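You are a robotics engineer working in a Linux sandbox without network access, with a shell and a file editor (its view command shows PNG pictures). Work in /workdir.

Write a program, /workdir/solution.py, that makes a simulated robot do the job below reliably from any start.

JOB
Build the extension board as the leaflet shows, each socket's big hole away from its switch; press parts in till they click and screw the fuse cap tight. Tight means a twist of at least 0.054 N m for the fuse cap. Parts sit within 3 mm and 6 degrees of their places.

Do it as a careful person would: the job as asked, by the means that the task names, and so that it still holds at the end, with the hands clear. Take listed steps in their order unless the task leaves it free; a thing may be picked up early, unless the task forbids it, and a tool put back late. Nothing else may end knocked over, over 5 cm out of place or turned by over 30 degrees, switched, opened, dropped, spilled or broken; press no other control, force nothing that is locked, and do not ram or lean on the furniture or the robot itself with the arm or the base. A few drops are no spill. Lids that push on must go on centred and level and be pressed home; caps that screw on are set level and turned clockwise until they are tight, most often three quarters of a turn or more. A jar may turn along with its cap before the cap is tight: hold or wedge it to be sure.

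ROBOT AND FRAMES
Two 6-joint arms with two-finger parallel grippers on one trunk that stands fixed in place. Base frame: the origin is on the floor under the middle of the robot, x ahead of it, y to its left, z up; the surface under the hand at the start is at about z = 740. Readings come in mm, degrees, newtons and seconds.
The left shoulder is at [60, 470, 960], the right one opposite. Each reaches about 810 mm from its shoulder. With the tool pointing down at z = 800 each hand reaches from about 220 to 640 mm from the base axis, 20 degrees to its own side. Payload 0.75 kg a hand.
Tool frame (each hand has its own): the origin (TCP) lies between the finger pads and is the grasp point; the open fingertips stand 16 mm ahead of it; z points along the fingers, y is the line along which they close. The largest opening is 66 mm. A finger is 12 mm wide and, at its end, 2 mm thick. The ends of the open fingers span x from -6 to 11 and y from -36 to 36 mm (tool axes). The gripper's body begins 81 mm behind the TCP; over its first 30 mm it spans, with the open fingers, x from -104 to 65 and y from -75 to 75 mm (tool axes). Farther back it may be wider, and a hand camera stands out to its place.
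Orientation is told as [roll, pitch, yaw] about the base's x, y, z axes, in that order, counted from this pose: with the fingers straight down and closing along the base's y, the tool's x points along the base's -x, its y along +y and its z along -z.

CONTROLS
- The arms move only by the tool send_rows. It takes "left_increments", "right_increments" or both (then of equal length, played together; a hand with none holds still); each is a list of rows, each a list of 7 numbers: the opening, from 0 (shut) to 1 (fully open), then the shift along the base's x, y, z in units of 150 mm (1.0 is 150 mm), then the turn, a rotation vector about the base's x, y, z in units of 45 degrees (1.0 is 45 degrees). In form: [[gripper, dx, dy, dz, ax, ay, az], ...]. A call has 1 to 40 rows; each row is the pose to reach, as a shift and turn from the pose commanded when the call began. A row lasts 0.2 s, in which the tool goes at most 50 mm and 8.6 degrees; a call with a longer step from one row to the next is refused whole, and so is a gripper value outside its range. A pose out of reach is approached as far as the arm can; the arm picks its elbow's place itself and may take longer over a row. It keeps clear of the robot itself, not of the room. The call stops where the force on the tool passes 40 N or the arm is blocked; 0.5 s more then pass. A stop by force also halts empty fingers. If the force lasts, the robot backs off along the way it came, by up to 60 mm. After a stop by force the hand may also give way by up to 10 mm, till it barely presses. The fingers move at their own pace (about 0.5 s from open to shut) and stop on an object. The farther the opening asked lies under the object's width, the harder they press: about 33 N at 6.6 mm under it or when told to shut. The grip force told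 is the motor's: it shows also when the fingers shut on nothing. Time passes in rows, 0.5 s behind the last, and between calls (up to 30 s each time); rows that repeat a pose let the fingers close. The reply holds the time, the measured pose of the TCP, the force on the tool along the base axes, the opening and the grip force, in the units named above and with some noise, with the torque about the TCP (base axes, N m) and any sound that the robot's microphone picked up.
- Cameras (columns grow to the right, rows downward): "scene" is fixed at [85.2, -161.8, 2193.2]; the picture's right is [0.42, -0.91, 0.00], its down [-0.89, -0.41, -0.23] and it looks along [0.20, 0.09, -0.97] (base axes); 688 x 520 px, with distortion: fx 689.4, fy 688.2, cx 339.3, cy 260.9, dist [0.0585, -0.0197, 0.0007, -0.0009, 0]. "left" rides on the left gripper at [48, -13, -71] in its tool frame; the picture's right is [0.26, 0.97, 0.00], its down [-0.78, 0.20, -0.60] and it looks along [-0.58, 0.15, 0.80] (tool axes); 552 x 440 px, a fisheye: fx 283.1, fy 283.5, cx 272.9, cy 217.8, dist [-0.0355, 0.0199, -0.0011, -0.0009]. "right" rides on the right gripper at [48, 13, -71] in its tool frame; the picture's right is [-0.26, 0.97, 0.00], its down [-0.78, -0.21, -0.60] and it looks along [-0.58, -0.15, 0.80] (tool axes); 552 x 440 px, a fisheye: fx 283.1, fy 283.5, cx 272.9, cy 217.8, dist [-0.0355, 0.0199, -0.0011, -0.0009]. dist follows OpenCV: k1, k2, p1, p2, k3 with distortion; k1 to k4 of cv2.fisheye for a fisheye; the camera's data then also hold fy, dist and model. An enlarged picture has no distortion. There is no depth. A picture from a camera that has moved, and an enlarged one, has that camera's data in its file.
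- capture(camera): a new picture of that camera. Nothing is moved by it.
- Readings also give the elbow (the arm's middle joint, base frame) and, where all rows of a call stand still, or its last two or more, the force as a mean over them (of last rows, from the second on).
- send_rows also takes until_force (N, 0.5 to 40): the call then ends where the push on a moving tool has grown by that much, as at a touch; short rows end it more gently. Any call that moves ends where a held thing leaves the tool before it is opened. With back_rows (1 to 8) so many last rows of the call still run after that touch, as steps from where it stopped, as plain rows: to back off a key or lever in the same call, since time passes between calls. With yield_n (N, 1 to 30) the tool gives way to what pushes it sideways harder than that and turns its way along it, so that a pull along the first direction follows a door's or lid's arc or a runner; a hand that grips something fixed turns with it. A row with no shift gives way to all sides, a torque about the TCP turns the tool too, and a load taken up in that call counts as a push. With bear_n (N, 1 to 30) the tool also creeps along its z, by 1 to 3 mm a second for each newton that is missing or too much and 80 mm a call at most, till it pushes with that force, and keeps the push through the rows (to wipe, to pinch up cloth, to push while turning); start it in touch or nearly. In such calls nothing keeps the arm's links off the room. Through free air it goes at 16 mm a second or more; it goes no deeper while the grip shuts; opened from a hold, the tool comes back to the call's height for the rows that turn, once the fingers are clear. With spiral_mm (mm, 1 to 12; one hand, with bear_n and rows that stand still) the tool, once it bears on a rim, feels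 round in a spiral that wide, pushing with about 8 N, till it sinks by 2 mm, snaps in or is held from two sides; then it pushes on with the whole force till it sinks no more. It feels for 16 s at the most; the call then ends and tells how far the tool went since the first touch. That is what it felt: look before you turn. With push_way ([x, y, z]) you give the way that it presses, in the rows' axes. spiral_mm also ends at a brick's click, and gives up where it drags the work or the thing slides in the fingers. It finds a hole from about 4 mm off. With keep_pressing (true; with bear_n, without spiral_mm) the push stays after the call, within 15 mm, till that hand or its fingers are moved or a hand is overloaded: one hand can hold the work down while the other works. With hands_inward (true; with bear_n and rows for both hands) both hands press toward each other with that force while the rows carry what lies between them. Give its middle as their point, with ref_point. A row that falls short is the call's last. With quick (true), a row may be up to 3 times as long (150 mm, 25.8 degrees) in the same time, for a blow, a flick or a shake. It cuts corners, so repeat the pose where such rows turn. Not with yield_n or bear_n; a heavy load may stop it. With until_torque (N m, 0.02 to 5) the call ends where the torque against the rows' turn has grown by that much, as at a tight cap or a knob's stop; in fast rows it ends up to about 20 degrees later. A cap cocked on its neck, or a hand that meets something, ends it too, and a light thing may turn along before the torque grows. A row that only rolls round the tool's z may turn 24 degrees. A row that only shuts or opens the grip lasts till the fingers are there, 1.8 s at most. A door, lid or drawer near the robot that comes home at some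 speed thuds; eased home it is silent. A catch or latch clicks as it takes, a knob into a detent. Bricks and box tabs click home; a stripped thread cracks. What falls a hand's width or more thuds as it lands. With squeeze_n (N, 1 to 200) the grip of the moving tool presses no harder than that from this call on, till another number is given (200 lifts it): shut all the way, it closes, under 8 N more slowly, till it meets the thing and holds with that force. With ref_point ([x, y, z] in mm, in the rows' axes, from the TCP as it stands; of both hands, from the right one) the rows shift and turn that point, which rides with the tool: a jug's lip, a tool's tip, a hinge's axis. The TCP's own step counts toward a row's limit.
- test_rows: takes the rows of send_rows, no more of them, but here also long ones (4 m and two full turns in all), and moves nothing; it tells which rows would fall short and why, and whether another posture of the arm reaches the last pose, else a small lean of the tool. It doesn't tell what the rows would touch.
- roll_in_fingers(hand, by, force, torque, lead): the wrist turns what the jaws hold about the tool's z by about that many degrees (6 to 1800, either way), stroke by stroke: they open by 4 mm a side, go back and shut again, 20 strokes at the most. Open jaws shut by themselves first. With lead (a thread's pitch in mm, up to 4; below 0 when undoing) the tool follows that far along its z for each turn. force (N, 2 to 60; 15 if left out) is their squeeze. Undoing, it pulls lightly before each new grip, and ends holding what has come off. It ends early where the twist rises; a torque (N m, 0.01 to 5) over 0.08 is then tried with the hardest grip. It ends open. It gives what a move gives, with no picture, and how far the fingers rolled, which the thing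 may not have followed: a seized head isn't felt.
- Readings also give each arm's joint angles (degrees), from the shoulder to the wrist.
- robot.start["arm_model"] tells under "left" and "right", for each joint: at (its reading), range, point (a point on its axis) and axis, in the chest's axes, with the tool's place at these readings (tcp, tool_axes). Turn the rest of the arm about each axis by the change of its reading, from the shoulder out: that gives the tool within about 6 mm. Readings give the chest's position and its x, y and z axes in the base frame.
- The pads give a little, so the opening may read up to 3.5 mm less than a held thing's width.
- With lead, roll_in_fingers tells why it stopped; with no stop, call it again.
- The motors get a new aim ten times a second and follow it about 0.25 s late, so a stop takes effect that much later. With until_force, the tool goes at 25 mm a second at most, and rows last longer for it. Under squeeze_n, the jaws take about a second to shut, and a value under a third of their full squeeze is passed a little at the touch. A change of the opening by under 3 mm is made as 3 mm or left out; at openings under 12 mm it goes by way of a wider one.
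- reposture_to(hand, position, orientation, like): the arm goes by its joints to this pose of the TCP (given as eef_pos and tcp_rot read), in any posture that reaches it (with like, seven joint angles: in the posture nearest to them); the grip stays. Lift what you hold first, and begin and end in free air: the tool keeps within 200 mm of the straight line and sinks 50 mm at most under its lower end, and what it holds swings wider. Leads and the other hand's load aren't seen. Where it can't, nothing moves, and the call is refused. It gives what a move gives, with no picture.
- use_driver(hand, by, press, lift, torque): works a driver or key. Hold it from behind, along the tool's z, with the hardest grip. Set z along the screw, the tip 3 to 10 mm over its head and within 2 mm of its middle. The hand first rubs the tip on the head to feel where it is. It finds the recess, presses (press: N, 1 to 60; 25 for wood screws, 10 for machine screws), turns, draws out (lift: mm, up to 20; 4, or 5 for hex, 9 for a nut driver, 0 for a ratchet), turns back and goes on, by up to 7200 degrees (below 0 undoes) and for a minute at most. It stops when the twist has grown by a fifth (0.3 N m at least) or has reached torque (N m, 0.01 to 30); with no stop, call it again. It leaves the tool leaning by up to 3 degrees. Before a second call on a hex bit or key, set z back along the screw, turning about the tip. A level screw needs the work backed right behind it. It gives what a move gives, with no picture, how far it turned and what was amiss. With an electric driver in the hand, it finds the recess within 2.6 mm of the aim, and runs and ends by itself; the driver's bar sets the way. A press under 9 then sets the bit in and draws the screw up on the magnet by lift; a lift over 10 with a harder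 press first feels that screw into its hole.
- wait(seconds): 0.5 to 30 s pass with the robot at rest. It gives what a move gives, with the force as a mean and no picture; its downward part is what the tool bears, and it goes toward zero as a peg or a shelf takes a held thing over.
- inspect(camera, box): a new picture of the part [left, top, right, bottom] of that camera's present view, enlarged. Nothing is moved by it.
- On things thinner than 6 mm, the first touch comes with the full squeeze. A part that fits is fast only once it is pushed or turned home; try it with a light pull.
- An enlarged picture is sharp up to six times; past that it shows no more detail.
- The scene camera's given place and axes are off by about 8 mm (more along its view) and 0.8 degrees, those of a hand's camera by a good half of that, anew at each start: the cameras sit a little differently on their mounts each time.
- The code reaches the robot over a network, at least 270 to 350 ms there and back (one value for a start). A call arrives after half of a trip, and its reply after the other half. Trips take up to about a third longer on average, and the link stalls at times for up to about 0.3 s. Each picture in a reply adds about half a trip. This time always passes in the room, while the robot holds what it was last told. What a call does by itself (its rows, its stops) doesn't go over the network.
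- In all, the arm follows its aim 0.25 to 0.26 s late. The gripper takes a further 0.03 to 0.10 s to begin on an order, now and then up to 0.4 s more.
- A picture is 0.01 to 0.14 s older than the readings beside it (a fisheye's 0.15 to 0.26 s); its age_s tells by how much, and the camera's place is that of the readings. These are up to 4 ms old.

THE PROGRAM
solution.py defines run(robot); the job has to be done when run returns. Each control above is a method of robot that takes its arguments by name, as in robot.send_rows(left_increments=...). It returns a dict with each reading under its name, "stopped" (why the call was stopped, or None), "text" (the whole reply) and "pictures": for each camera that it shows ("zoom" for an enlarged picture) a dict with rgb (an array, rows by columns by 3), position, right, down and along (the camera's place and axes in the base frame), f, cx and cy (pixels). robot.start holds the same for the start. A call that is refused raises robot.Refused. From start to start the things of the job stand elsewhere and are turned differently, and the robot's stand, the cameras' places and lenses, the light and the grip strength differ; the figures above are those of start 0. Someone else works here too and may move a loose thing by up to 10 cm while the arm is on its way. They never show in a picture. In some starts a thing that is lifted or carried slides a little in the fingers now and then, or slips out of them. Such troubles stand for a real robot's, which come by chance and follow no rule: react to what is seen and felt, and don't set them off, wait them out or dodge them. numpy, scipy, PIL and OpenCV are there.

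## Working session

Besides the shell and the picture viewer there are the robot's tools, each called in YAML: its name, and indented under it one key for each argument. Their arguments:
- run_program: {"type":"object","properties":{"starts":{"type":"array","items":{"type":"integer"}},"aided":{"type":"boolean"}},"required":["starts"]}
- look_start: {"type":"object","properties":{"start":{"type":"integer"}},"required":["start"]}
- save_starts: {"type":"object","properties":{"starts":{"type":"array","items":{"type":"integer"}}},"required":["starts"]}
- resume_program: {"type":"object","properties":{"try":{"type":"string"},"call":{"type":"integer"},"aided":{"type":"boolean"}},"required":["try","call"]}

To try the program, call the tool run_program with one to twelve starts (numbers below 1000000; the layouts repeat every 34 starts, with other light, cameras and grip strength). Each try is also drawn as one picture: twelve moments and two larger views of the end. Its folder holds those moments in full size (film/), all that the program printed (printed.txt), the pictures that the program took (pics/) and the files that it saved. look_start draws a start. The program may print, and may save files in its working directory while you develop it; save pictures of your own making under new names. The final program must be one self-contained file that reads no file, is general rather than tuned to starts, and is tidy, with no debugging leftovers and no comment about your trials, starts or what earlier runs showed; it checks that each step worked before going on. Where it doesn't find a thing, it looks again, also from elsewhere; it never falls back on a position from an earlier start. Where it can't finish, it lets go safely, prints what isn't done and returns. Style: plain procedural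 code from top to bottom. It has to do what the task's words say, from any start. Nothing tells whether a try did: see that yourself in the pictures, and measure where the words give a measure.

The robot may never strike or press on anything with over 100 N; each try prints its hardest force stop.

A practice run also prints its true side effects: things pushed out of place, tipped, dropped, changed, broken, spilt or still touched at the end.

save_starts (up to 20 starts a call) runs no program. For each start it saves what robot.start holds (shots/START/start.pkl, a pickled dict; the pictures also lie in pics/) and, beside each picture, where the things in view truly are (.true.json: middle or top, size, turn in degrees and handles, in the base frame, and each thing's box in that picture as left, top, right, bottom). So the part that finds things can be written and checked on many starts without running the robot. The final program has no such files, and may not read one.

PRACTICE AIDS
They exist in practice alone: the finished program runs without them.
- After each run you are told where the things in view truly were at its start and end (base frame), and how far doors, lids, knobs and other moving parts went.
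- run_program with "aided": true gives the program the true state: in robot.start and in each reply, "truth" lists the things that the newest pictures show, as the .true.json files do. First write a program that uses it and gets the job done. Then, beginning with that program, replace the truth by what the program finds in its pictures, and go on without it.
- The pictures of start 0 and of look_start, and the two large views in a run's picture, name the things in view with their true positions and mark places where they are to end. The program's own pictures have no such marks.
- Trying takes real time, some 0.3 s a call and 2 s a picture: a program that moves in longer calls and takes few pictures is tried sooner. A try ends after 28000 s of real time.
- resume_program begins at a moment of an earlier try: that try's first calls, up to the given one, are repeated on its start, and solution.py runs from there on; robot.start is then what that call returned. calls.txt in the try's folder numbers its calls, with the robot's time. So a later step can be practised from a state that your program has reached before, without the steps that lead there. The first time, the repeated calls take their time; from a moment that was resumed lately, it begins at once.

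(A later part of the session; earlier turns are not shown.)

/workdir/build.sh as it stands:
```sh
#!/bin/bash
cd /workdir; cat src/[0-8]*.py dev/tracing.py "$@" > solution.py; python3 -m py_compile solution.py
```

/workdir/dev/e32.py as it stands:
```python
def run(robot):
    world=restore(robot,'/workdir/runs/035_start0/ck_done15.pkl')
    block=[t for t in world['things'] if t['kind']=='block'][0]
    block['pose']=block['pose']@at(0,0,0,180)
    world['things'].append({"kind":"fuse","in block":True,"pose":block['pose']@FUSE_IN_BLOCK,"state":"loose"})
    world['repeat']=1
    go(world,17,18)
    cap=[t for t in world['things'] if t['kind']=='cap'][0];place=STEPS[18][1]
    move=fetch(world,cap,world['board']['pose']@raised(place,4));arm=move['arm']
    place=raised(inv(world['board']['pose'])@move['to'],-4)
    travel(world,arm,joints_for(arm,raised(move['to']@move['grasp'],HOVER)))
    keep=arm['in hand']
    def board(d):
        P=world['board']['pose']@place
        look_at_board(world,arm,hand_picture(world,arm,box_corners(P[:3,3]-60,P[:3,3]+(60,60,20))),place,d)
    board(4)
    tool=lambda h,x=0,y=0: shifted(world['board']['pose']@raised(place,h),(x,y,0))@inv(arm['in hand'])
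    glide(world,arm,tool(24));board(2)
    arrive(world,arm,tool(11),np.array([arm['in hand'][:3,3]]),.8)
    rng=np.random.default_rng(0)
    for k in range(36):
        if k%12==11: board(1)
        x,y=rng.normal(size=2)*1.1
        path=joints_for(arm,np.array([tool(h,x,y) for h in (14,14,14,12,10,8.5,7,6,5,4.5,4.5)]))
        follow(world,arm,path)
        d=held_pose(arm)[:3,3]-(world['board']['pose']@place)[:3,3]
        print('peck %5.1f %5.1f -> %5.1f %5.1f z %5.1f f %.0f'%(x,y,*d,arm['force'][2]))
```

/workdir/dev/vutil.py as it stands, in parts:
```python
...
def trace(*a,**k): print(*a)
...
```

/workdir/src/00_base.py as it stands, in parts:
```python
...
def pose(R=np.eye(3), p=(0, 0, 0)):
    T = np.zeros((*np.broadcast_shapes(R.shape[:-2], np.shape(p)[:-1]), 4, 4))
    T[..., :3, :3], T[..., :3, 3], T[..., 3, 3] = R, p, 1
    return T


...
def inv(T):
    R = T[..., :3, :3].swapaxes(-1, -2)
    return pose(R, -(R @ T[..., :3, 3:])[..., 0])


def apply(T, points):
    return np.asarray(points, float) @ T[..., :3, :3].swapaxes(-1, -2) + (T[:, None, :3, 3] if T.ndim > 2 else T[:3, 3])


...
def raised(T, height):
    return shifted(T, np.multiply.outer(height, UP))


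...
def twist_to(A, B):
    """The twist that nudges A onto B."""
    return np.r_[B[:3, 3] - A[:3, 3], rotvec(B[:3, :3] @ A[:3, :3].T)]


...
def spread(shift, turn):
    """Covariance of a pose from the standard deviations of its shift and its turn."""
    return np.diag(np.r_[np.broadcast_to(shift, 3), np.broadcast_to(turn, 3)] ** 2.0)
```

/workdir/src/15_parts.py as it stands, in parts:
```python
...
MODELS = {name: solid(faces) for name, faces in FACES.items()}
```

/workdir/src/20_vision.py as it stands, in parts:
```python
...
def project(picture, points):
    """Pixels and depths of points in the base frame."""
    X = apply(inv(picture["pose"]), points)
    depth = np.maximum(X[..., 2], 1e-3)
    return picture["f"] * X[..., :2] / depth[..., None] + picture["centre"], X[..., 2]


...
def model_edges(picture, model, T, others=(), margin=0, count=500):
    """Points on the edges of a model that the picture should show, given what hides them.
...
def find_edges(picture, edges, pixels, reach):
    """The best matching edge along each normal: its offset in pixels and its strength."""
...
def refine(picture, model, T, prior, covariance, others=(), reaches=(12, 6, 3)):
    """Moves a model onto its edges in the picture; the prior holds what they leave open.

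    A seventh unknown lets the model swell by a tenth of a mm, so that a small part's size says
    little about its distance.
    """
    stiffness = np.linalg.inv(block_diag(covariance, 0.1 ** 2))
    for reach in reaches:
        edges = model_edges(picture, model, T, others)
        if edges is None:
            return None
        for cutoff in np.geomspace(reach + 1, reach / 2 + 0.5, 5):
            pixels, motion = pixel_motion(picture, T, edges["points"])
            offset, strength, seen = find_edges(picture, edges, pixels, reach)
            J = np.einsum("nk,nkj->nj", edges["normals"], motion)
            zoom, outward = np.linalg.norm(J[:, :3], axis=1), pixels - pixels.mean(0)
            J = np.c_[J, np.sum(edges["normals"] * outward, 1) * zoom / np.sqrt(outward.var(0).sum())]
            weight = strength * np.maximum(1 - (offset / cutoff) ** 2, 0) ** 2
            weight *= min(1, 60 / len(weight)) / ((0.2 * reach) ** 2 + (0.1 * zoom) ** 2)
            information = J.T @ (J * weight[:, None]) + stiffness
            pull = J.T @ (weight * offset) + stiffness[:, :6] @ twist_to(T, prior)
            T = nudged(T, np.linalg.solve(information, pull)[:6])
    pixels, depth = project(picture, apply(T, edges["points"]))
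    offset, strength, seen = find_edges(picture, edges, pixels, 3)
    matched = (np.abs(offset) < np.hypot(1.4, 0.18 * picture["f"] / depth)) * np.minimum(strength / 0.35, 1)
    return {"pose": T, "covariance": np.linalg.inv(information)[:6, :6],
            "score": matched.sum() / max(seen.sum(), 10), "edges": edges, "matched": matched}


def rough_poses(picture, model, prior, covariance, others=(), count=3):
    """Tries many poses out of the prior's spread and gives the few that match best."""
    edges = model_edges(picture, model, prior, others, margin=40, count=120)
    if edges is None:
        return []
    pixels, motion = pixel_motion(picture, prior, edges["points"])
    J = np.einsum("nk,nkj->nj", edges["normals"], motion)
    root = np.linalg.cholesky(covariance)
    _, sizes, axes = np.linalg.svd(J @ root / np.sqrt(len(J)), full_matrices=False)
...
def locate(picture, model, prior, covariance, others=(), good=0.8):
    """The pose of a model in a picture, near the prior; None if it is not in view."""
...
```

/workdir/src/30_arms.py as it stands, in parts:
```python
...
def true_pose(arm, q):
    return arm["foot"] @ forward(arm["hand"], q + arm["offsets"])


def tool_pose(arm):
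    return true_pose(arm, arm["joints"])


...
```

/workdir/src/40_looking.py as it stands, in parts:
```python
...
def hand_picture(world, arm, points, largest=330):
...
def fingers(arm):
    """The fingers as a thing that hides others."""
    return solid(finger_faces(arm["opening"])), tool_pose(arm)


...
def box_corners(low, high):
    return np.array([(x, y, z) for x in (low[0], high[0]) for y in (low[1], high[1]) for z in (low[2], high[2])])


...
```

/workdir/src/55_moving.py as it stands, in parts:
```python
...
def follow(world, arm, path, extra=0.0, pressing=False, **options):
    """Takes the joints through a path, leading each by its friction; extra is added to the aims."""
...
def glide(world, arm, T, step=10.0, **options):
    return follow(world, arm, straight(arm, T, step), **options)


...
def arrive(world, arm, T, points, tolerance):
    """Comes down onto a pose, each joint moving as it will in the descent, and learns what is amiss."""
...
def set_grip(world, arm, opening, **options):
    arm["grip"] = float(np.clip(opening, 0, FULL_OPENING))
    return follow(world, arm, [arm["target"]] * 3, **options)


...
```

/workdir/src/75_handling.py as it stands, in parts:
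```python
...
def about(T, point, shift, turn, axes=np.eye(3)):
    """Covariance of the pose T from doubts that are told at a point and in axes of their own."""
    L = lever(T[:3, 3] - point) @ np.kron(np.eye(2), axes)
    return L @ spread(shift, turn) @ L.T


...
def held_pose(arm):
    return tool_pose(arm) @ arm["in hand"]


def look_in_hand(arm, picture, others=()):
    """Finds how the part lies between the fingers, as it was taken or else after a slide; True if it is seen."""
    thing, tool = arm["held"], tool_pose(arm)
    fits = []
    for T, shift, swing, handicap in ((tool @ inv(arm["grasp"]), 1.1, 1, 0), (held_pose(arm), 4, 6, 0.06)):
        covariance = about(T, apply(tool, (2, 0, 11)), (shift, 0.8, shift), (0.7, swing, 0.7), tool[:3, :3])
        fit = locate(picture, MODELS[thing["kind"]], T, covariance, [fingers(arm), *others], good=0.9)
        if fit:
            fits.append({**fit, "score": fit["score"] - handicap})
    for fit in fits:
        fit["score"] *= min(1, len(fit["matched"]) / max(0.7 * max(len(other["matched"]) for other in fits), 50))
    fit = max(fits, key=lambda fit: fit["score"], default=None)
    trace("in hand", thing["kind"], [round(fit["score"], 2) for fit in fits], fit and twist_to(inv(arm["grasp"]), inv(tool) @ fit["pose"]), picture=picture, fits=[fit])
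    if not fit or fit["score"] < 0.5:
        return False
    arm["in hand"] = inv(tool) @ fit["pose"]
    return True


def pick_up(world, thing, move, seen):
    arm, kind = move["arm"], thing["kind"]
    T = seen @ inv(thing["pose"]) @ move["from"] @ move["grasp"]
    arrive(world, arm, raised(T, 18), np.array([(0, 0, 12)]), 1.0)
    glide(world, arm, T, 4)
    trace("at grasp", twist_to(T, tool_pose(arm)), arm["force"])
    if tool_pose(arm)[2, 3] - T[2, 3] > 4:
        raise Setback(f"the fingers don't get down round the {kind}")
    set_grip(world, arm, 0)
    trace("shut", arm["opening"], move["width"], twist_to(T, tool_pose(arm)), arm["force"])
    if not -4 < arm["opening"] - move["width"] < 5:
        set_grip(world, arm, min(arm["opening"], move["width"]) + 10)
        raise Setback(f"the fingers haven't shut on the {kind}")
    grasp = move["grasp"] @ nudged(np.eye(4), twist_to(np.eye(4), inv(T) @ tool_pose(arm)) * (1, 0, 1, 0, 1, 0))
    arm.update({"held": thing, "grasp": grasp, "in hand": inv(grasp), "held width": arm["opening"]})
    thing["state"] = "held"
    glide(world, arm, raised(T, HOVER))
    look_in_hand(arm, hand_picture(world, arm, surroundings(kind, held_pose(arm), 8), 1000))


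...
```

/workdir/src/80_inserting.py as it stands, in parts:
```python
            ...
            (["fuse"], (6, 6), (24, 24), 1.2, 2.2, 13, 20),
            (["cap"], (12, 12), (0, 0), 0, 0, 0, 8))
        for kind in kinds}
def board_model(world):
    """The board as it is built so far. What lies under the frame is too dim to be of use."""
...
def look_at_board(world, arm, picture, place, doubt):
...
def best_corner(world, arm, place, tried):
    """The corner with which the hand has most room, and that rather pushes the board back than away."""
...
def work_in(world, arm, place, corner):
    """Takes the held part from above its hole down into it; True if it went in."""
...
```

resume_program:
  try: "035_start0"
  call: 846

```text
start 0: the program ran to its end; ended at 1920 s after 98 calls; force stops 0; side effects: xb cap is still touched; picture: runs/045_start0/film.png
truly, at the start (base frame, mm): board shell middle [438.0, 24.0, 757.0], turned -91.0 degrees; earth rail middle [377.0, 322.0, 748.0], turned -67.0 degrees; neutral rail middle [305.0, 364.0, 748.0], turned 87.0 degrees; live rail middle [247.0, 272.0, 748.0], turned 89.0 degrees; surge guard middle [242.0, -253.0, 748.0], turned 26.0 degrees; grid frame middle [564.0, 444.0, 746.0], turned -69.0 degrees; socket module middle [594.0, 174.0, 754.0], turned 115.0 degrees; switch module middle [458.0, -195.0, 751.0], turned 3.0 degrees; socket module middle [311.0, 103.0, 754.0], turned -75.0 degrees; switch module middle [285.0, -402.0, 751.0], turned 12.0 degrees; socket module middle [333.0, 35.0, 754.0], turned 176.0 degrees; switch module middle [342.0, -306.0, 751.0], turned 134.0 degrees; socket module middle [325.0, -158.0, 754.0], turned 103.0 degrees; switch module middle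 [387.0, -382.0, 751.0], turned -23.0 degrees; charging module middle [303.0, -91.0, 751.0], turned -168.0 degrees; pilot lamp middle [556.0, 267.0, 747.0], turned 33.0 degrees
truly, at the end (base frame, mm): board shell middle [403.0, 49.0, 757.0], turned -82.0 degrees; neutral rail middle [406.0, 29.0, 754.0], turned -82.0 degrees; live rail middle [379.0, 25.0, 754.0], turned -83.0 degrees; grid frame middle [403.0, 49.0, 775.0], turned -82.0 degrees; socket module middle [420.0, 108.0, 778.0], turned -82.0 degrees; switch module middle [458.0, -195.0, 751.0], turned 3.0 degrees; socket module middle [426.0, 56.0, 778.0], turned -82.0 degrees; switch module middle [285.0, -402.0, 751.0], turned 12.0 degrees; socket module middle [440.0, -47.0, 779.0], turned -83.0 degrees; switch module middle [366.0, 101.0, 778.0], turned -82.0 degrees; socket module middle [433.0, 5.0, 778.0], turned -82.0 degrees; switch module middle [387.0, -382.0, 751.0], turned -23.0 degrees; charging module middle [413.0, 157.0, 778.0], turned 97.0 degrees; pilot lamp middle [362.0, 130.0, 779.0], turned 7.0 degrees; fuse holder middle [359.0, 157.0, 782.0], turned 45.0 degrees; cover plate middle [639.0, -248.0, 745.0], turned 176.0 degrees
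  0.6  5.1] 
[879] in hand cap [(0.72), (0.63)] [-0.19  0.6   0.    0.82  0.05 -0.07] #12
[881] in hand cap [(0.81), (0.75)] [-0.29  0.31 -0.15 -0.7   0.1   0.36] #13
[883] put down [-0.75  1.69 -0.2   0.14 -0.03  0.38] [-0.4 -0.3  7.1] 
[885] plan cap left True 0.0 22.3 [373.84 139.6  795.76] tilts [0, 0] 
[888] look cap [(0.84)] [ 0.67  2.14 -0.63  0.35  0.27 -4.3 ] #14
[891] at grasp [-1.29 -0.01 -0.03  0.18  0.   -0.04] [-0.7 -0.4  2.3] 
[892] shut 20.1 22.3 [-1.53 -0.14 -0.09  0.14  0.31 -0.43] [-0.1 -1.1  4.9] 
[894] in hand cap [(0.82), (0.76)] [1.88 0.26 0.14 0.15 0.49 0.16] #15
[896] board 0.76 [ 0.24  0.79  0.04  0.06 -0.01  0.18] #16
[899] board 0.71 [-0.   -0.4  -0.1   0.25  0.04 -0.19] #17
peck   0.1  -0.1 ->  -0.7  -2.0 z   7.6 f 11
peck   0.7   0.1 ->  -0.6  -1.7 z   7.5 f 12
peck  -0.6   0.4 ->  -2.0  -1.4 z   7.6 f 10
peck   1.4   1.0 ->   0.6   0.8 z   5.4 f 8
peck  -0.8  -1.4 ->  -2.4  -3.3 z   8.1 f 13
peck  -0.7   0.0 ->  -1.2  -1.5 z   8.2 f 13
peck  -2.6  -0.2 ->  -3.3  -1.0 z   8.1 f 12
peck  -1.4  -0.8 ->  -2.5  -1.9 z   8.1 f 11
peck  -0.6  -0.3 ->  -0.6  -1.0 z   8.1 f 11
peck   0.5   1.1 ->  -0.3   0.9 z   8.3 f 12
peck  -0.1   1.5 ->  -0.0   1.3 z   8.3 f 13
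[915] board 0.66 [-5.14 -0.33 -0.38 -0.08  0.38  1.1 ] #18
peck  -0.7   0.4 ->  -2.0  -1.3 z   8.7 f 11
peck   1.0   0.1 ->   0.2  -1.2 z   8.4 f 11
peck  -0.8  -1.0 ->  -1.1  -1.7 z   8.6 f 12
peck  -0.5   0.2 ->  -0.7  -0.8 z   8.3 f 13
peck  -1.1  -0.2 ->  -0.6  -0.6 z   8.3 f 14
peck  -0.2   0.6 ->  -0.5   0.5 z   5.6 f 9
peck   0.2   0.4 ->  -0.0  -0.2 z   8.4 f 12
peck  -0.7  -0.1 ->  -0.8  -0.8 z   8.6 f 13
peck   0.9   1.6 ->   1.0   0.5 z   8.5 f 14
peck  -1.4   1.7 ->  -2.9   1.5 z   5.7 f 9
peck   1.5   0.9 ->   1.1  -0.1 z   8.5 f 12
peck   0.3  -0.3 ->   0.0  -1.6 z   8.4 f 12
[929] board 0.67 [-3.21  1.8   0.6   0.04  0.02  0.58] #19
peck   1.6   2.2 ->   1.6   1.3 z   7.8 f 13
peck   2.0   1.4 ->   1.8   1.2 z   7.8 f 9
peck   0.4  -1.3 ->  -0.2  -2.1 z   7.9 f 8
peck  -0.0   0.7 ->  -0.4  -0.4 z   7.6 f 14
peck  -1.4   0.4 ->  -1.2  -0.4 z   8.0 f 13
peck   0.5   0.8 ->   0.4   0.6 z   5.3 f 7
peck  -1.3  -0.7 ->  -4.3   0.7 z   4.9 f 11
peck  -0.5  -1.3 ->  -2.2   0.2 z   5.1 f 12
peck   1.9  -0.5 ->   1.7  -0.5 z   7.8 f 9
peck   0.4  -0.3 ->  -0.1  -0.4 z   7.7 f 15
peck   1.7   1.5 ->   1.3   1.5 z   7.9 f 9
peck   0.7  -2.4 ->   0.3  -2.4 z   7.7 f 10
[943] board 0.7 [-3.71  0.07 -0.07  0.02  0.09  0.82] #20
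peck   0.1   0.8 ->  -0.4   0.3 z   7.8 f 10
```

```bash
cd /workdir && python3 - <<'E'
p='src/20_vision.py';s=open(p).read()
a=s.index('''    pixels, depth = project(picture, apply(T, edges["points"]))
    offset, strength, seen = find_edges(picture, edges, pixels, 3)''');b=s.index('def rough_poses')
s=s[:a]+'''    return {**judge(picture, edges, T), "covariance": np.linalg.inv(information)[:6, :6]}


def judge(picture, edges, T):
    """Scores a pose by the share of the model's edges that the picture shows right there."""
    pixels, depth = project(picture, apply(T, edges["points"]))
    offset, strength, seen = find_edges(picture, edges, pixels, 3)
    matched = (np.abs(offset) < np.hypot(1.4, 0.18 * picture["f"] / depth)) * np.minimum(strength / 0.35, 1)
    return {"pose": T, "score": matched.sum() / max(seen.sum(), 10), "edges": edges, "matched": matched}


'''+s[b:]
open(p,'w').write(s)
p='src/75_handling.py';s=open(p).read()
a=s.index('def look_in_hand');b=s.index('def pick_up')
s=s[:a]+'''def look_in_hand(arm, picture, others=()):
    """Finds how the part lies between the fingers: as before, as it was taken, or else after a slide."""
    kind, tool, others = arm["held"]["kind"], tool_pose(arm), [fingers(arm), *others]
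    edges = model_edges(picture, MODELS[kind], held_pose(arm), others)
    fits = [(edges and judge(picture, edges, held_pose(arm)), 0.07)]
    for T, shift, swing, bonus in ((tool @ inv(arm["grasp"]), 1.1, 1, 0), (held_pose(arm), 4, 6, -0.06)):
        covariance = about(T, apply(tool, (2, 0, 11)), (shift, 0.8, shift), (0.7, swing, 0.7), tool[:3, :3])
        fits.append((locate(picture, MODELS[kind], T, covariance, others, good=0.9), bonus))
    enough = max([50] + [0.7 * len(fit["matched"]) for fit, _ in fits if fit])
    merits = [fit["score"] * min(1, len(fit["matched"]) / enough) + bonus if fit else 0 for fit, bonus in fits]
    fit = fits[np.argmax(merits)][0]
    trace("in hand", kind, np.array(merits), fit and twist_to(inv(arm["grasp"]), inv(tool) @ fit["pose"]), picture=picture, fits=[fit])
    if max(merits) > 0.5:
        arm["in hand"] = inv(tool) @ fit["pose"]
    return max(merits) > 0.5


'''+s[b:]
open(p,'w').write(s)
p='src/80_inserting.py';s=open(p).read()
s=s.replace('(["cap"], (12, 12), (0, 0), 0, 0, 0, 8)','(["cap"], (13, 13), (10, 10), -1.2, 1.6, 4, 8)')
open(p,'w').write(s)
s=open('dev/e30.py').read()
a=s.index("    tool=lambda h")
s=s[:a]+'''    tried=[];wins=0
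    for k in range(14):
        tried.append(best_corner(world,arm,place,tried))
        ok=work_in(world,arm,place,tried[-1]);wins+=ok;print('RESULT',ok)
        if ok and k>=6: break
        glide(world,arm,raised(tool_pose(arm),10))
    def roll(a,n,**k):
        q=arm['target'].copy();q[5]=a;r=follow(world,arm,list(np.linspace(arm['target'],q,n+1)[1:])+[q.copy()]*2,**k)
        trace('roll',round(a),'%.2f'%(arm['aim']-arm['joints'])[5],r[arm['hand']+'_moment'][2],apply(inv(world['board']['pose']@place),tool_pose(arm)[:3,3]),arm['force'],round(arm['opening'],1))
    for stroke in range(5):
        set_grip(world,arm,0,squeeze_n=10)
        while arm['target'][5]<139: roll(min(140,arm['target'][5]+(300 if stroke<3 else 28)),8 if stroke<3 else 4)
        thing,arm['held']=arm['held'],None
        set_grip(world,arm,40)
        glide(world,arm,raised(true_pose(arm,arm['target']),22))
        roll(-140,30)
        P=world['board']['pose']@place
        pic=hand_picture(world,arm,box_corners(P[:3,3]-50,P[:3,3]+(50,50,20)));look_at_board(world,arm,pic,place,3)
        P=world['board']['pose']@place;g=locate(pic,MODELS['cap'],raised(P,3),spread((.2,.2,3),.3),[fingers(arm),(board_model(world),world['board']['pose'])]);trace('cap',g['score'],(inv(P)@g['pose'])[:3,3])
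        if stroke==4 or g['score']<.5: break
        T=pose(true_pose(arm,arm['target'])[:3,:3],apply(g['pose'],(0,0,23)))
        arrive(world,arm,raised(T,8),np.array([(0,0,9)]),.8);glide(world,arm,T,3);trace('regrasp',twist_to(T,tool_pose(arm)))
        arm['held']=thing
    glide(world,arm,raised(tool_pose(arm),50))
'''
open('dev/e32.py','w').write(s)
E
./build.sh dev/ins.py dev/e32.py
```

```text
(no output)
```

resume_program:
  try: "035_start0"
  call: 846

```text
start 0: the program crashed; ended at 1861 s after 90 calls; force stops 0; side effects: xb cap is still touched; picture: runs/046_start0/film.png
truly, at the start (base frame, mm): board shell middle [438.0, 24.0, 757.0], turned -91.0 degrees; earth rail middle [377.0, 322.0, 748.0], turned -67.0 degrees; neutral rail middle [305.0, 364.0, 748.0], turned 87.0 degrees; live rail middle [247.0, 272.0, 748.0], turned 89.0 degrees; surge guard middle [242.0, -253.0, 748.0], turned 26.0 degrees; grid frame middle [564.0, 444.0, 746.0], turned -69.0 degrees; socket module middle [594.0, 174.0, 754.0], turned 115.0 degrees; switch module middle [458.0, -195.0, 751.0], turned 3.0 degrees; socket module middle [311.0, 103.0, 754.0], turned -75.0 degrees; switch module middle [285.0, -402.0, 751.0], turned 12.0 degrees; socket module middle [333.0, 35.0, 754.0], turned 176.0 degrees; switch module middle [342.0, -306.0, 751.0], turned 134.0 degrees; socket module middle [325.0, -158.0, 754.0], turned 103.0 degrees; switch module middle [387.0, -382.0, 751.0], turned -23.0 degrees; charging module middle [303.0, -91.0, 751.0], turned -168.0 degrees; pilot lamp middle [556.0, 267.0, 747.0], turned 33.0 degrees
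truly, at the end (base frame, mm): board shell middle [401.0, 50.0, 765.0], turned -87.0 degrees; neutral rail middle [402.0, 30.0, 761.0], turned -87.0 degrees; live rail middle [375.0, 28.0, 759.0], turned -87.0 degrees; grid frame middle [399.0, 49.0, 783.0], turned -87.0 degrees; socket module middle [420.0, 106.0, 790.0], turned -86.0 degrees; switch module middle [458.0, -195.0, 751.0], turned 3.0 degrees; socket module middle [423.0, 54.0, 788.0], turned -87.0 degrees; switch module middle [285.0, -402.0, 751.0], turned 12.0 degrees; socket module middle [429.0, -50.0, 785.0], turned -87.0 degrees; switch module middle [366.0, 103.0, 786.0], turned -86.0 degrees; socket module middle [426.0, 2.0, 786.0], turned -86.0 degrees; switch module middle [387.0, -382.0, 751.0], turned -23.0 degrees; charging module middle [417.0, 156.0, 792.0], turned 92.0 degrees; pilot lamp middle [364.0, 133.0, 788.0], turned 3.0 degrees; fuse holder middle [362.0, 160.0, 792.0], turned 41.0 degrees; cover plate middle [639.0, -248.0, 745.0], turned 176.0 degrees
board 0.83 [-3.34  4.77 -0.43  0.02 -0.32  0.14] #23
[914] above [-0. -1.] [-0.91 -0.85 -2.52  9.86  0.27 -0.29] 
[916] dipped [-0.26 -1.16  1.24  9.84  0.05 -0.22] [ 1.6 -1.1  2.4] 
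[917] stage [-1.72  4.04  2.98 10.29  0.17 -0.5 ] [-3.3  3.7  1.1] 
[918] stage [-0.33  1.49  2.21  0.32 -0.03 -0.13] [-5.4  5.   7.5] 
[919] stage [-0.16  1.62  2.09  0.34  0.07 -0.02] [0.3 0.2 2.3] 
[921] in hand cap [0.35 0.41 0.39] [-1.05  1.44 -1.03  0.31 -0.59  0.  ] #24
[921] board 0.71 [ 2.23  1.17  0.23 -0.03  0.07 -2.43] #25
[921] in? 5.9 [ 1.62 -2.12  5.89  0.41  0.1   2.41] 
RESULT True
[922] corners [ 2.07  3.01  2.29  1.07 -0.45  0.96  1.29  0.69] [35. 34. 36. 33. 22. 17. 23. 34.] [12. 11. 11. 10. 11.  6.  6.  5.] [49. 45. 46. 47. 54. 35. 34. 34.] 
[924] in hand cap [0.34 0.53 0.47] [ 0.9   1.3  -0.31  0.21  0.81  0.03] #26
[924] board 0.81 [ 0.42 -0.23 -0.07  0.06  0.12 -0.12] #27
[926] above [-1.  0.] [-0.4  -0.61 -3.23  0.11 -9.98 -0.05] 
[928] dipped [ -0.51   0.1    1.76  -0.04 -10.02  -0.11] [0.  0.7 4.4] 
[929] stage [  1.13  -1.51   2.64   0.24 -10.02   0.31] [-2.8  4.6  1.2] 
[930] stage [ 0.52 -0.32  4.24 -0.02 -0.32  0.21] [-4.   5.9  2. ] 
[931] stage [ 0.48 -0.47  4.2  -0.03 -0.21  0.12] [ 0.2 -1.5  1.5] 
[933] in hand cap [0.47 0.47 0.47] [ 2.69  1.78 -1.36  0.16  4.92 -0.16] #28
[933] board 0.71 [-1.91  0.72  0.23 -0.03  0.02  0.39] #29
[933] in? 3.7 [ 1.76  0.73  3.64  0.   -0.19 -0.28] 
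RESULT True
[934] corners [2.12 3.07 2.32 1.05 1.45 0.89 1.23 0.65] [35. 33. 35. 35. 24. 19. 25. 36.] [11. 10. 10.  9. 10.  4.  5.  5.] [50. 44. 33. 46. 52. 33. 33. 33.] 
[936] in hand cap [0.36 0.52 0.55] [ 3.34  1.04 -1.03  0.65  4.14 -0.06] #30
[936] board 0.37 [-5.45 -8.09  1.01 -0.09 -0.02  0.04] #31
Traceback (most recent call last):
  File "solution.py", line 1911, in run
    ok=work_in(world,arm,place,tried[-1]);wins+=ok;print('RESULT',ok)
  File "solution.py", line 1735, in work_in
    line_up(world, arm, place, 2)
    ~~~~~~~^^^^^^^^^^^^^^^^^^^^^^
  File "solution.py", line 1683, in line_up
    look_at_board(world, arm, picture, place, doubt)
    ~~~~~~~~~~~~~^^^^^^^^^^^^^^^^^^^^^^^^^^^^^^^^^^^
  File "solution.py", line 1671, in look_at_board
    raise Setback("the board isn't where it was")
<run_path>.Setback: the board isn't where it was
```

```bash
cd /workdir/runs/046_start0 && grep -A300 'plan cap left' printed.txt | grep -E 'dipped|RESULT|in\?|in hand|stage' | cut -c1-100 | head -70
```

```text
[897] in hand cap [0.35 0.74 0.72] [ 2.14  0.42  0.52 -0.2   0.61 -0.05] #15
[899] in hand cap [0.36 0.48 0.41] [2.43 1.46 0.28 0.35 1.56 0.08] #16
[901] in hand cap [0.5  0.55 0.51] [ 2.37  0.67  0.72 -0.19  0.64  0.05] #18
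[905] dipped [-0.83 -1.1   2.44  7.06 -7.19 -0.16] [ 0.7 -1.1  2.2] 
[906] stage [-0.15 -0.23  2.47  7.18 -6.98 -0.14] [-5.4  5.8  5.5] 
[907] stage [-0.07  1.37  3.69  0.16 -0.3  -0.04] [-5.   4.9  2.3] 
[908] stage [-0.12  1.41  3.56  0.16 -0.2  -0.03] [ 1.4 -1.5 -0.6] 
[910] in hand cap [0.43 0.45 0.51] [ 0.72  1.79  3.35 -0.45  3.62  0.14] #20
[910] in? 2.2 [2.58 1.45 1.87 0.43 2.75 0.16] 
RESULT True
[913] in hand cap [0.38 0.64 0.56] [ 2.7   0.86  0.6   0.68  2.53 -0.04] #22
[916] dipped [-0.26 -1.16  1.24  9.84  0.05 -0.22] [ 1.6 -1.1  2.4] 
[917] stage [-1.72  4.04  2.98 10.29  0.17 -0.5 ] [-3.3  3.7  1.1] 
[918] stage [-0.33  1.49  2.21  0.32 -0.03 -0.13] [-5.4  5.   7.5] 
[919] stage [-0.16  1.62  2.09  0.34  0.07 -0.02] [0.3 0.2 2.3] 
[921] in hand cap [0.35 0.41 0.39] [-1.05  1.44 -1.03  0.31 -0.59  0.  ] #24
[921] in? 5.9 [ 1.62 -2.12  5.89  0.41  0.1   2.41] 
RESULT True
[924] in hand cap [0.34 0.53 0.47] [ 0.9   1.3  -0.31  0.21  0.81  0.03] #26
[928] dipped [ -0.51   0.1    1.76  -0.04 -10.02  -0.11] [0.  0.7 4.4] 
[929] stage [  1.13  -1.51   2.64   0.24 -10.02   0.31] [-2.8  4.6  1.2] 
[930] stage [ 0.52 -0.32  4.24 -0.02 -0.32  0.21] [-4.   5.9  2. ] 
[931] stage [ 0.48 -0.47  4.2  -0.03 -0.21  0.12] [ 0.2 -1.5  1.5] 
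[933] in hand cap [0.47 0.47 0.47] [ 2.69  1.78 -1.36  0.16  4.92 -0.16] #28
[933] in? 3.7 [ 1.76  0.73  3.64  0.   -0.19 -0.28] 
RESULT True
[936] in hand cap [0.36 0.52 0.55] [ 3.34  1.04 -1.03  0.65  4.14 -0.06] #30
    ok=work_in(world,arm,place,tried[-1]);wins+=ok;print('RESULT',ok)
```

```bash
cd /workdir && sed -i 's/    if max(merits) > 0.5:/    if max(merits) > 0.6:/' src/75_handling.py && sed -i 's/if ok and k>=6: break/if ok: break/' dev/e32.py && ./build.sh dev/ins.py dev/e32.py
```

```text
(no output)
```

resume_program:
  try: "035_start0"
  call: 846

```text
start 0: the program crashed; ended at 1981 s after 118 calls; force stops 0; side effects: none; picture: runs/047_start0/film.png
truly, at the start (base frame, mm): board shell middle [438.0, 24.0, 757.0], turned -91.0 degrees; earth rail middle [377.0, 322.0, 748.0], turned -67.0 degrees; neutral rail middle [305.0, 364.0, 748.0], turned 87.0 degrees; live rail middle [247.0, 272.0, 748.0], turned 89.0 degrees; surge guard middle [242.0, -253.0, 748.0], turned 26.0 degrees; grid frame middle [564.0, 444.0, 746.0], turned -69.0 degrees; socket module middle [594.0, 174.0, 754.0], turned 115.0 degrees; switch module middle [458.0, -195.0, 751.0], turned 3.0 degrees; socket module middle [311.0, 103.0, 754.0], turned -75.0 degrees; switch module middle [285.0, -402.0, 751.0], turned 12.0 degrees; socket module middle [333.0, 35.0, 754.0], turned 176.0 degrees; switch module middle [342.0, -306.0, 751.0], turned 134.0 degrees; socket module middle [325.0, -158.0, 754.0], turned 103.0 degrees; switch module middle [387.0, -382.0, 751.0], turned -23.0 degrees; charging module middle [303.0, -91.0, 751.0], turned -168.0 degrees; pilot lamp middle [556.0, 267.0, 747.0], turned 33.0 degrees
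truly, at the end (base frame, mm): board shell middle [388.0, 67.0, 757.0], turned -79.0 degrees; neutral rail middle [392.0, 47.0, 754.0], turned -79.0 degrees; live rail middle [365.0, 42.0, 754.0], turned -79.0 degrees; grid frame middle [388.0, 67.0, 775.0], turned -79.0 degrees; socket module middle [400.0, 127.0, 778.0], turned -78.0 degrees; switch module middle [458.0, -195.0, 751.0], turned 3.0 degrees; socket module middle [410.0, 76.0, 778.0], turned -79.0 degrees; switch module middle [285.0, -402.0, 751.0], turned 12.0 degrees; socket module middle [430.0, -26.0, 779.0], turned -79.0 degrees; switch module middle [347.0, 116.0, 778.0], turned -78.0 degrees; socket module middle [420.0, 25.0, 778.0], turned -78.0 degrees; switch module middle [387.0, -382.0, 751.0], turned -23.0 degrees; charging module middle [391.0, 176.0, 778.0], turned 100.0 degrees; pilot lamp middle [341.0, 146.0, 779.0], turned 11.0 degrees; fuse holder middle [336.0, 172.0, 782.0], turned 49.0 degrees; cover plate middle [639.0, -248.0, 745.0], turned 176.0 degrees
0.1 
[936] roll -140 -0.51 -0.01 [ 1.62  0.11 51.71] [ 0.4 -0.8 -2. ] 39.9 
[937] board 0.77 [-4.66  1.1  -0.14 -0.09 -0.07  1.06] #24
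[937] cap 0.6915782869170984 [-0.01 -0.05  1.69] 
[940] regrasp [-0.7   0.13 -0.21 -0.11  0.05  0.02] 
[942] roll -112 0.27 -0.01 [-0.91 -1.07 22.66] [ 2.4 -1.   3.1] 20.5 
[943] roll -84 0.03 0.02 [-0.86 -1.47 22.47] [-0.8 -0.1 -1.1] 20.5 
[944] roll -56 0.13 0.06 [-0.35 -2.11 22.47] [ 0.   0.3 -0.5] 20.5 
[945] roll -28 0.17 0.0 [ 0.05 -2.75 22.46] [-0.7 -0.4  0.7] 20.5 
[946] roll 0 0.38 0.06 [ 0.72 -3.63 22.35] [ 1.3 -2.6  1.1] 20.5 
[947] roll 28 -0.16 0.02 [ 0.93 -4.91 22.11] [ 1.2 -2.2  4.5] 20.5 
[948] roll 56 0.16 0.02 [ 0.85 -6.08 21.54] [-0.1 -1.9  4.4] 20.5 
[949] roll 84 -0.01 0.01 [ 0.43 -6.66 21.78] [-2.6  0.5  6.9] 20.5 
[950] roll 112 0.64 0.09 [-0.47 -6.48 21.44] [-4.   1.4  3.7] 20.1 
[951] roll 140 1.11 0.14 [-1.38 -4.56 21.07] [-1.8  1.6  1.7] 21.3 
[955] roll -140 -0.75 -0.03 [ 1.56 -1.24 49.62] [ 0.9 -0.6 -2.4] 40.3 
[956] board 0.76 [-5.43  2.08  0.05 -0.02 -0.02  1.13] #25
[956] cap 0.7084400666065706 [-0.03 -0.    0.34] 
[958] regrasp [-0.54  0.75  0.3  -0.15  0.3  -0.01] 
[960] roll -112 0.13 0.03 [-2.24  1.09 21.92] [1.  1.5 2.2] 20.9 
[961] roll -84 0.85 0.16 [-3.61  4.9  21.89] [1.8 0.1 1.6] 20.9 
[962] roll -56 -0.12 0.03 [-0.51  1.55 21.84] [ 1.5 -0.9  1.9] 17.5 
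[963] roll -28 0.18 0.04 [ 1.73 -1.58 21.99] [ 1.9 -2.6  1.2] 11.4 
[964] ROBOT send_rows stopped in row 4 (left hand): the held thing left the tool; the commanded pose is now the measured one
Traceback (most recent call last):
  File "solution.py", line 1919, in run
    while arm['target'][5]<139: roll(min(140,arm['target'][5]+(300 if stroke<3 else 28)),8 if stroke<3 else 4)
                                ~~~~^^^^^^^^^^^^^^^^^^^^^^^^^^^^^^^^^^^^^^^^^^^^^^^^^^^^^^^^^^^^^^^^^^^^^^^^^^
  File "solution.py", line 1915, in roll
    q=arm['target'].copy();q[5]=a;r=follow(world,arm,list(np.linspace(arm['target'],q,n+1)[1:])+[q.copy()]*2,**k)
                                    ~~~~~~^^^^^^^^^^^^^^^^^^^^^^^^^^^^^^^^^^^^^^^^^^^^^^^^^^^^^^^^^^^^^^^^^^^^^^^
  File "solution.py", line 1132, in follow
    raise Setback(f"the {thing['kind']} has slipped out of the fingers")
<run_path>.Setback: the cap has slipped out of the fingers
```

```bash
cd /workdir/runs/047_start0 && grep -A300 'plan cap left' printed.txt | grep -E 'dipped|RESULT|in\?|stage|roll|cap 0' | cut -c1-100 | head -20
```

```text
[903] dipped [-0.29 -1.41  1.41  6.88 -7.27  0.29] [ 0.1 -0.9  1.8] 
[904] stage [ 0.02 -0.15  2.36  6.94 -7.07  0.  ] [-6.6  6.4  4.9] 
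[905] stage [ 0.52  1.03  3.87  0.06 -0.5   0.35] [-4.7  4.5  1.7] 
[906] stage [ 0.5   0.98  3.78 -0.04 -0.5   0.35] [ 2.3 -2.4  0.3] 
[908] in? 4.7 [ 0.92 -0.08  4.68  0.05 -0.55  0.29] 
RESULT True
[910] roll 140 -0.11 0.0 [-0.65 -1.85 27.43] [-1.4  2.7  2. ] 20.1 
[914] roll -140 -0.65 -0.04 [ 3.02  1.27 53.39] [ 0.9 -0.4 -1.7] 39.9 
[915] cap 0.7156855390576894 [-0.07 -0.12  4.74] 
[922] roll 140 0.40 -0.04 [ 0.24 -3.15 25.31] [ 0.9 -1.1  4.1] 19.8 
[926] roll -140 -0.57 -0.03 [ 1.61 -0.13 53.38] [ 1.3 -0.4 -2.4] 39.9 
[927] cap 0.6750128126019909 [-0.03 -0.16  3.05] 
[932] roll 140 -0.49 0.0 [-0.67 -4.62 23.13] [-1.2  1.8  4.8] 20.1 
[936] roll -140 -0.51 -0.01 [ 1.62  0.11 51.71] [ 0.4 -0.8 -2. ] 39.9 
[937] cap 0.6915782869170984 [-0.01 -0.05  1.69] 
[942] roll -112 0.27 -0.01 [-0.91 -1.07 22.66] [ 2.4 -1.   3.1] 20.5 
[943] roll -84 0.03 0.02 [-0.86 -1.47 22.47] [-0.8 -0.1 -1.1] 20.5 
[944] roll -56 0.13 0.06 [-0.35 -2.11 22.47] [ 0.   0.3 -0.5] 20.5 
[945] roll -28 0.17 0.0 [ 0.05 -2.75 22.46] [-0.7 -0.4  0.7] 20.5 
[946] roll 0 0.38 0.06 [ 0.72 -3.63 22.35] [ 1.3 -2.6  1.1] 20.5 
```

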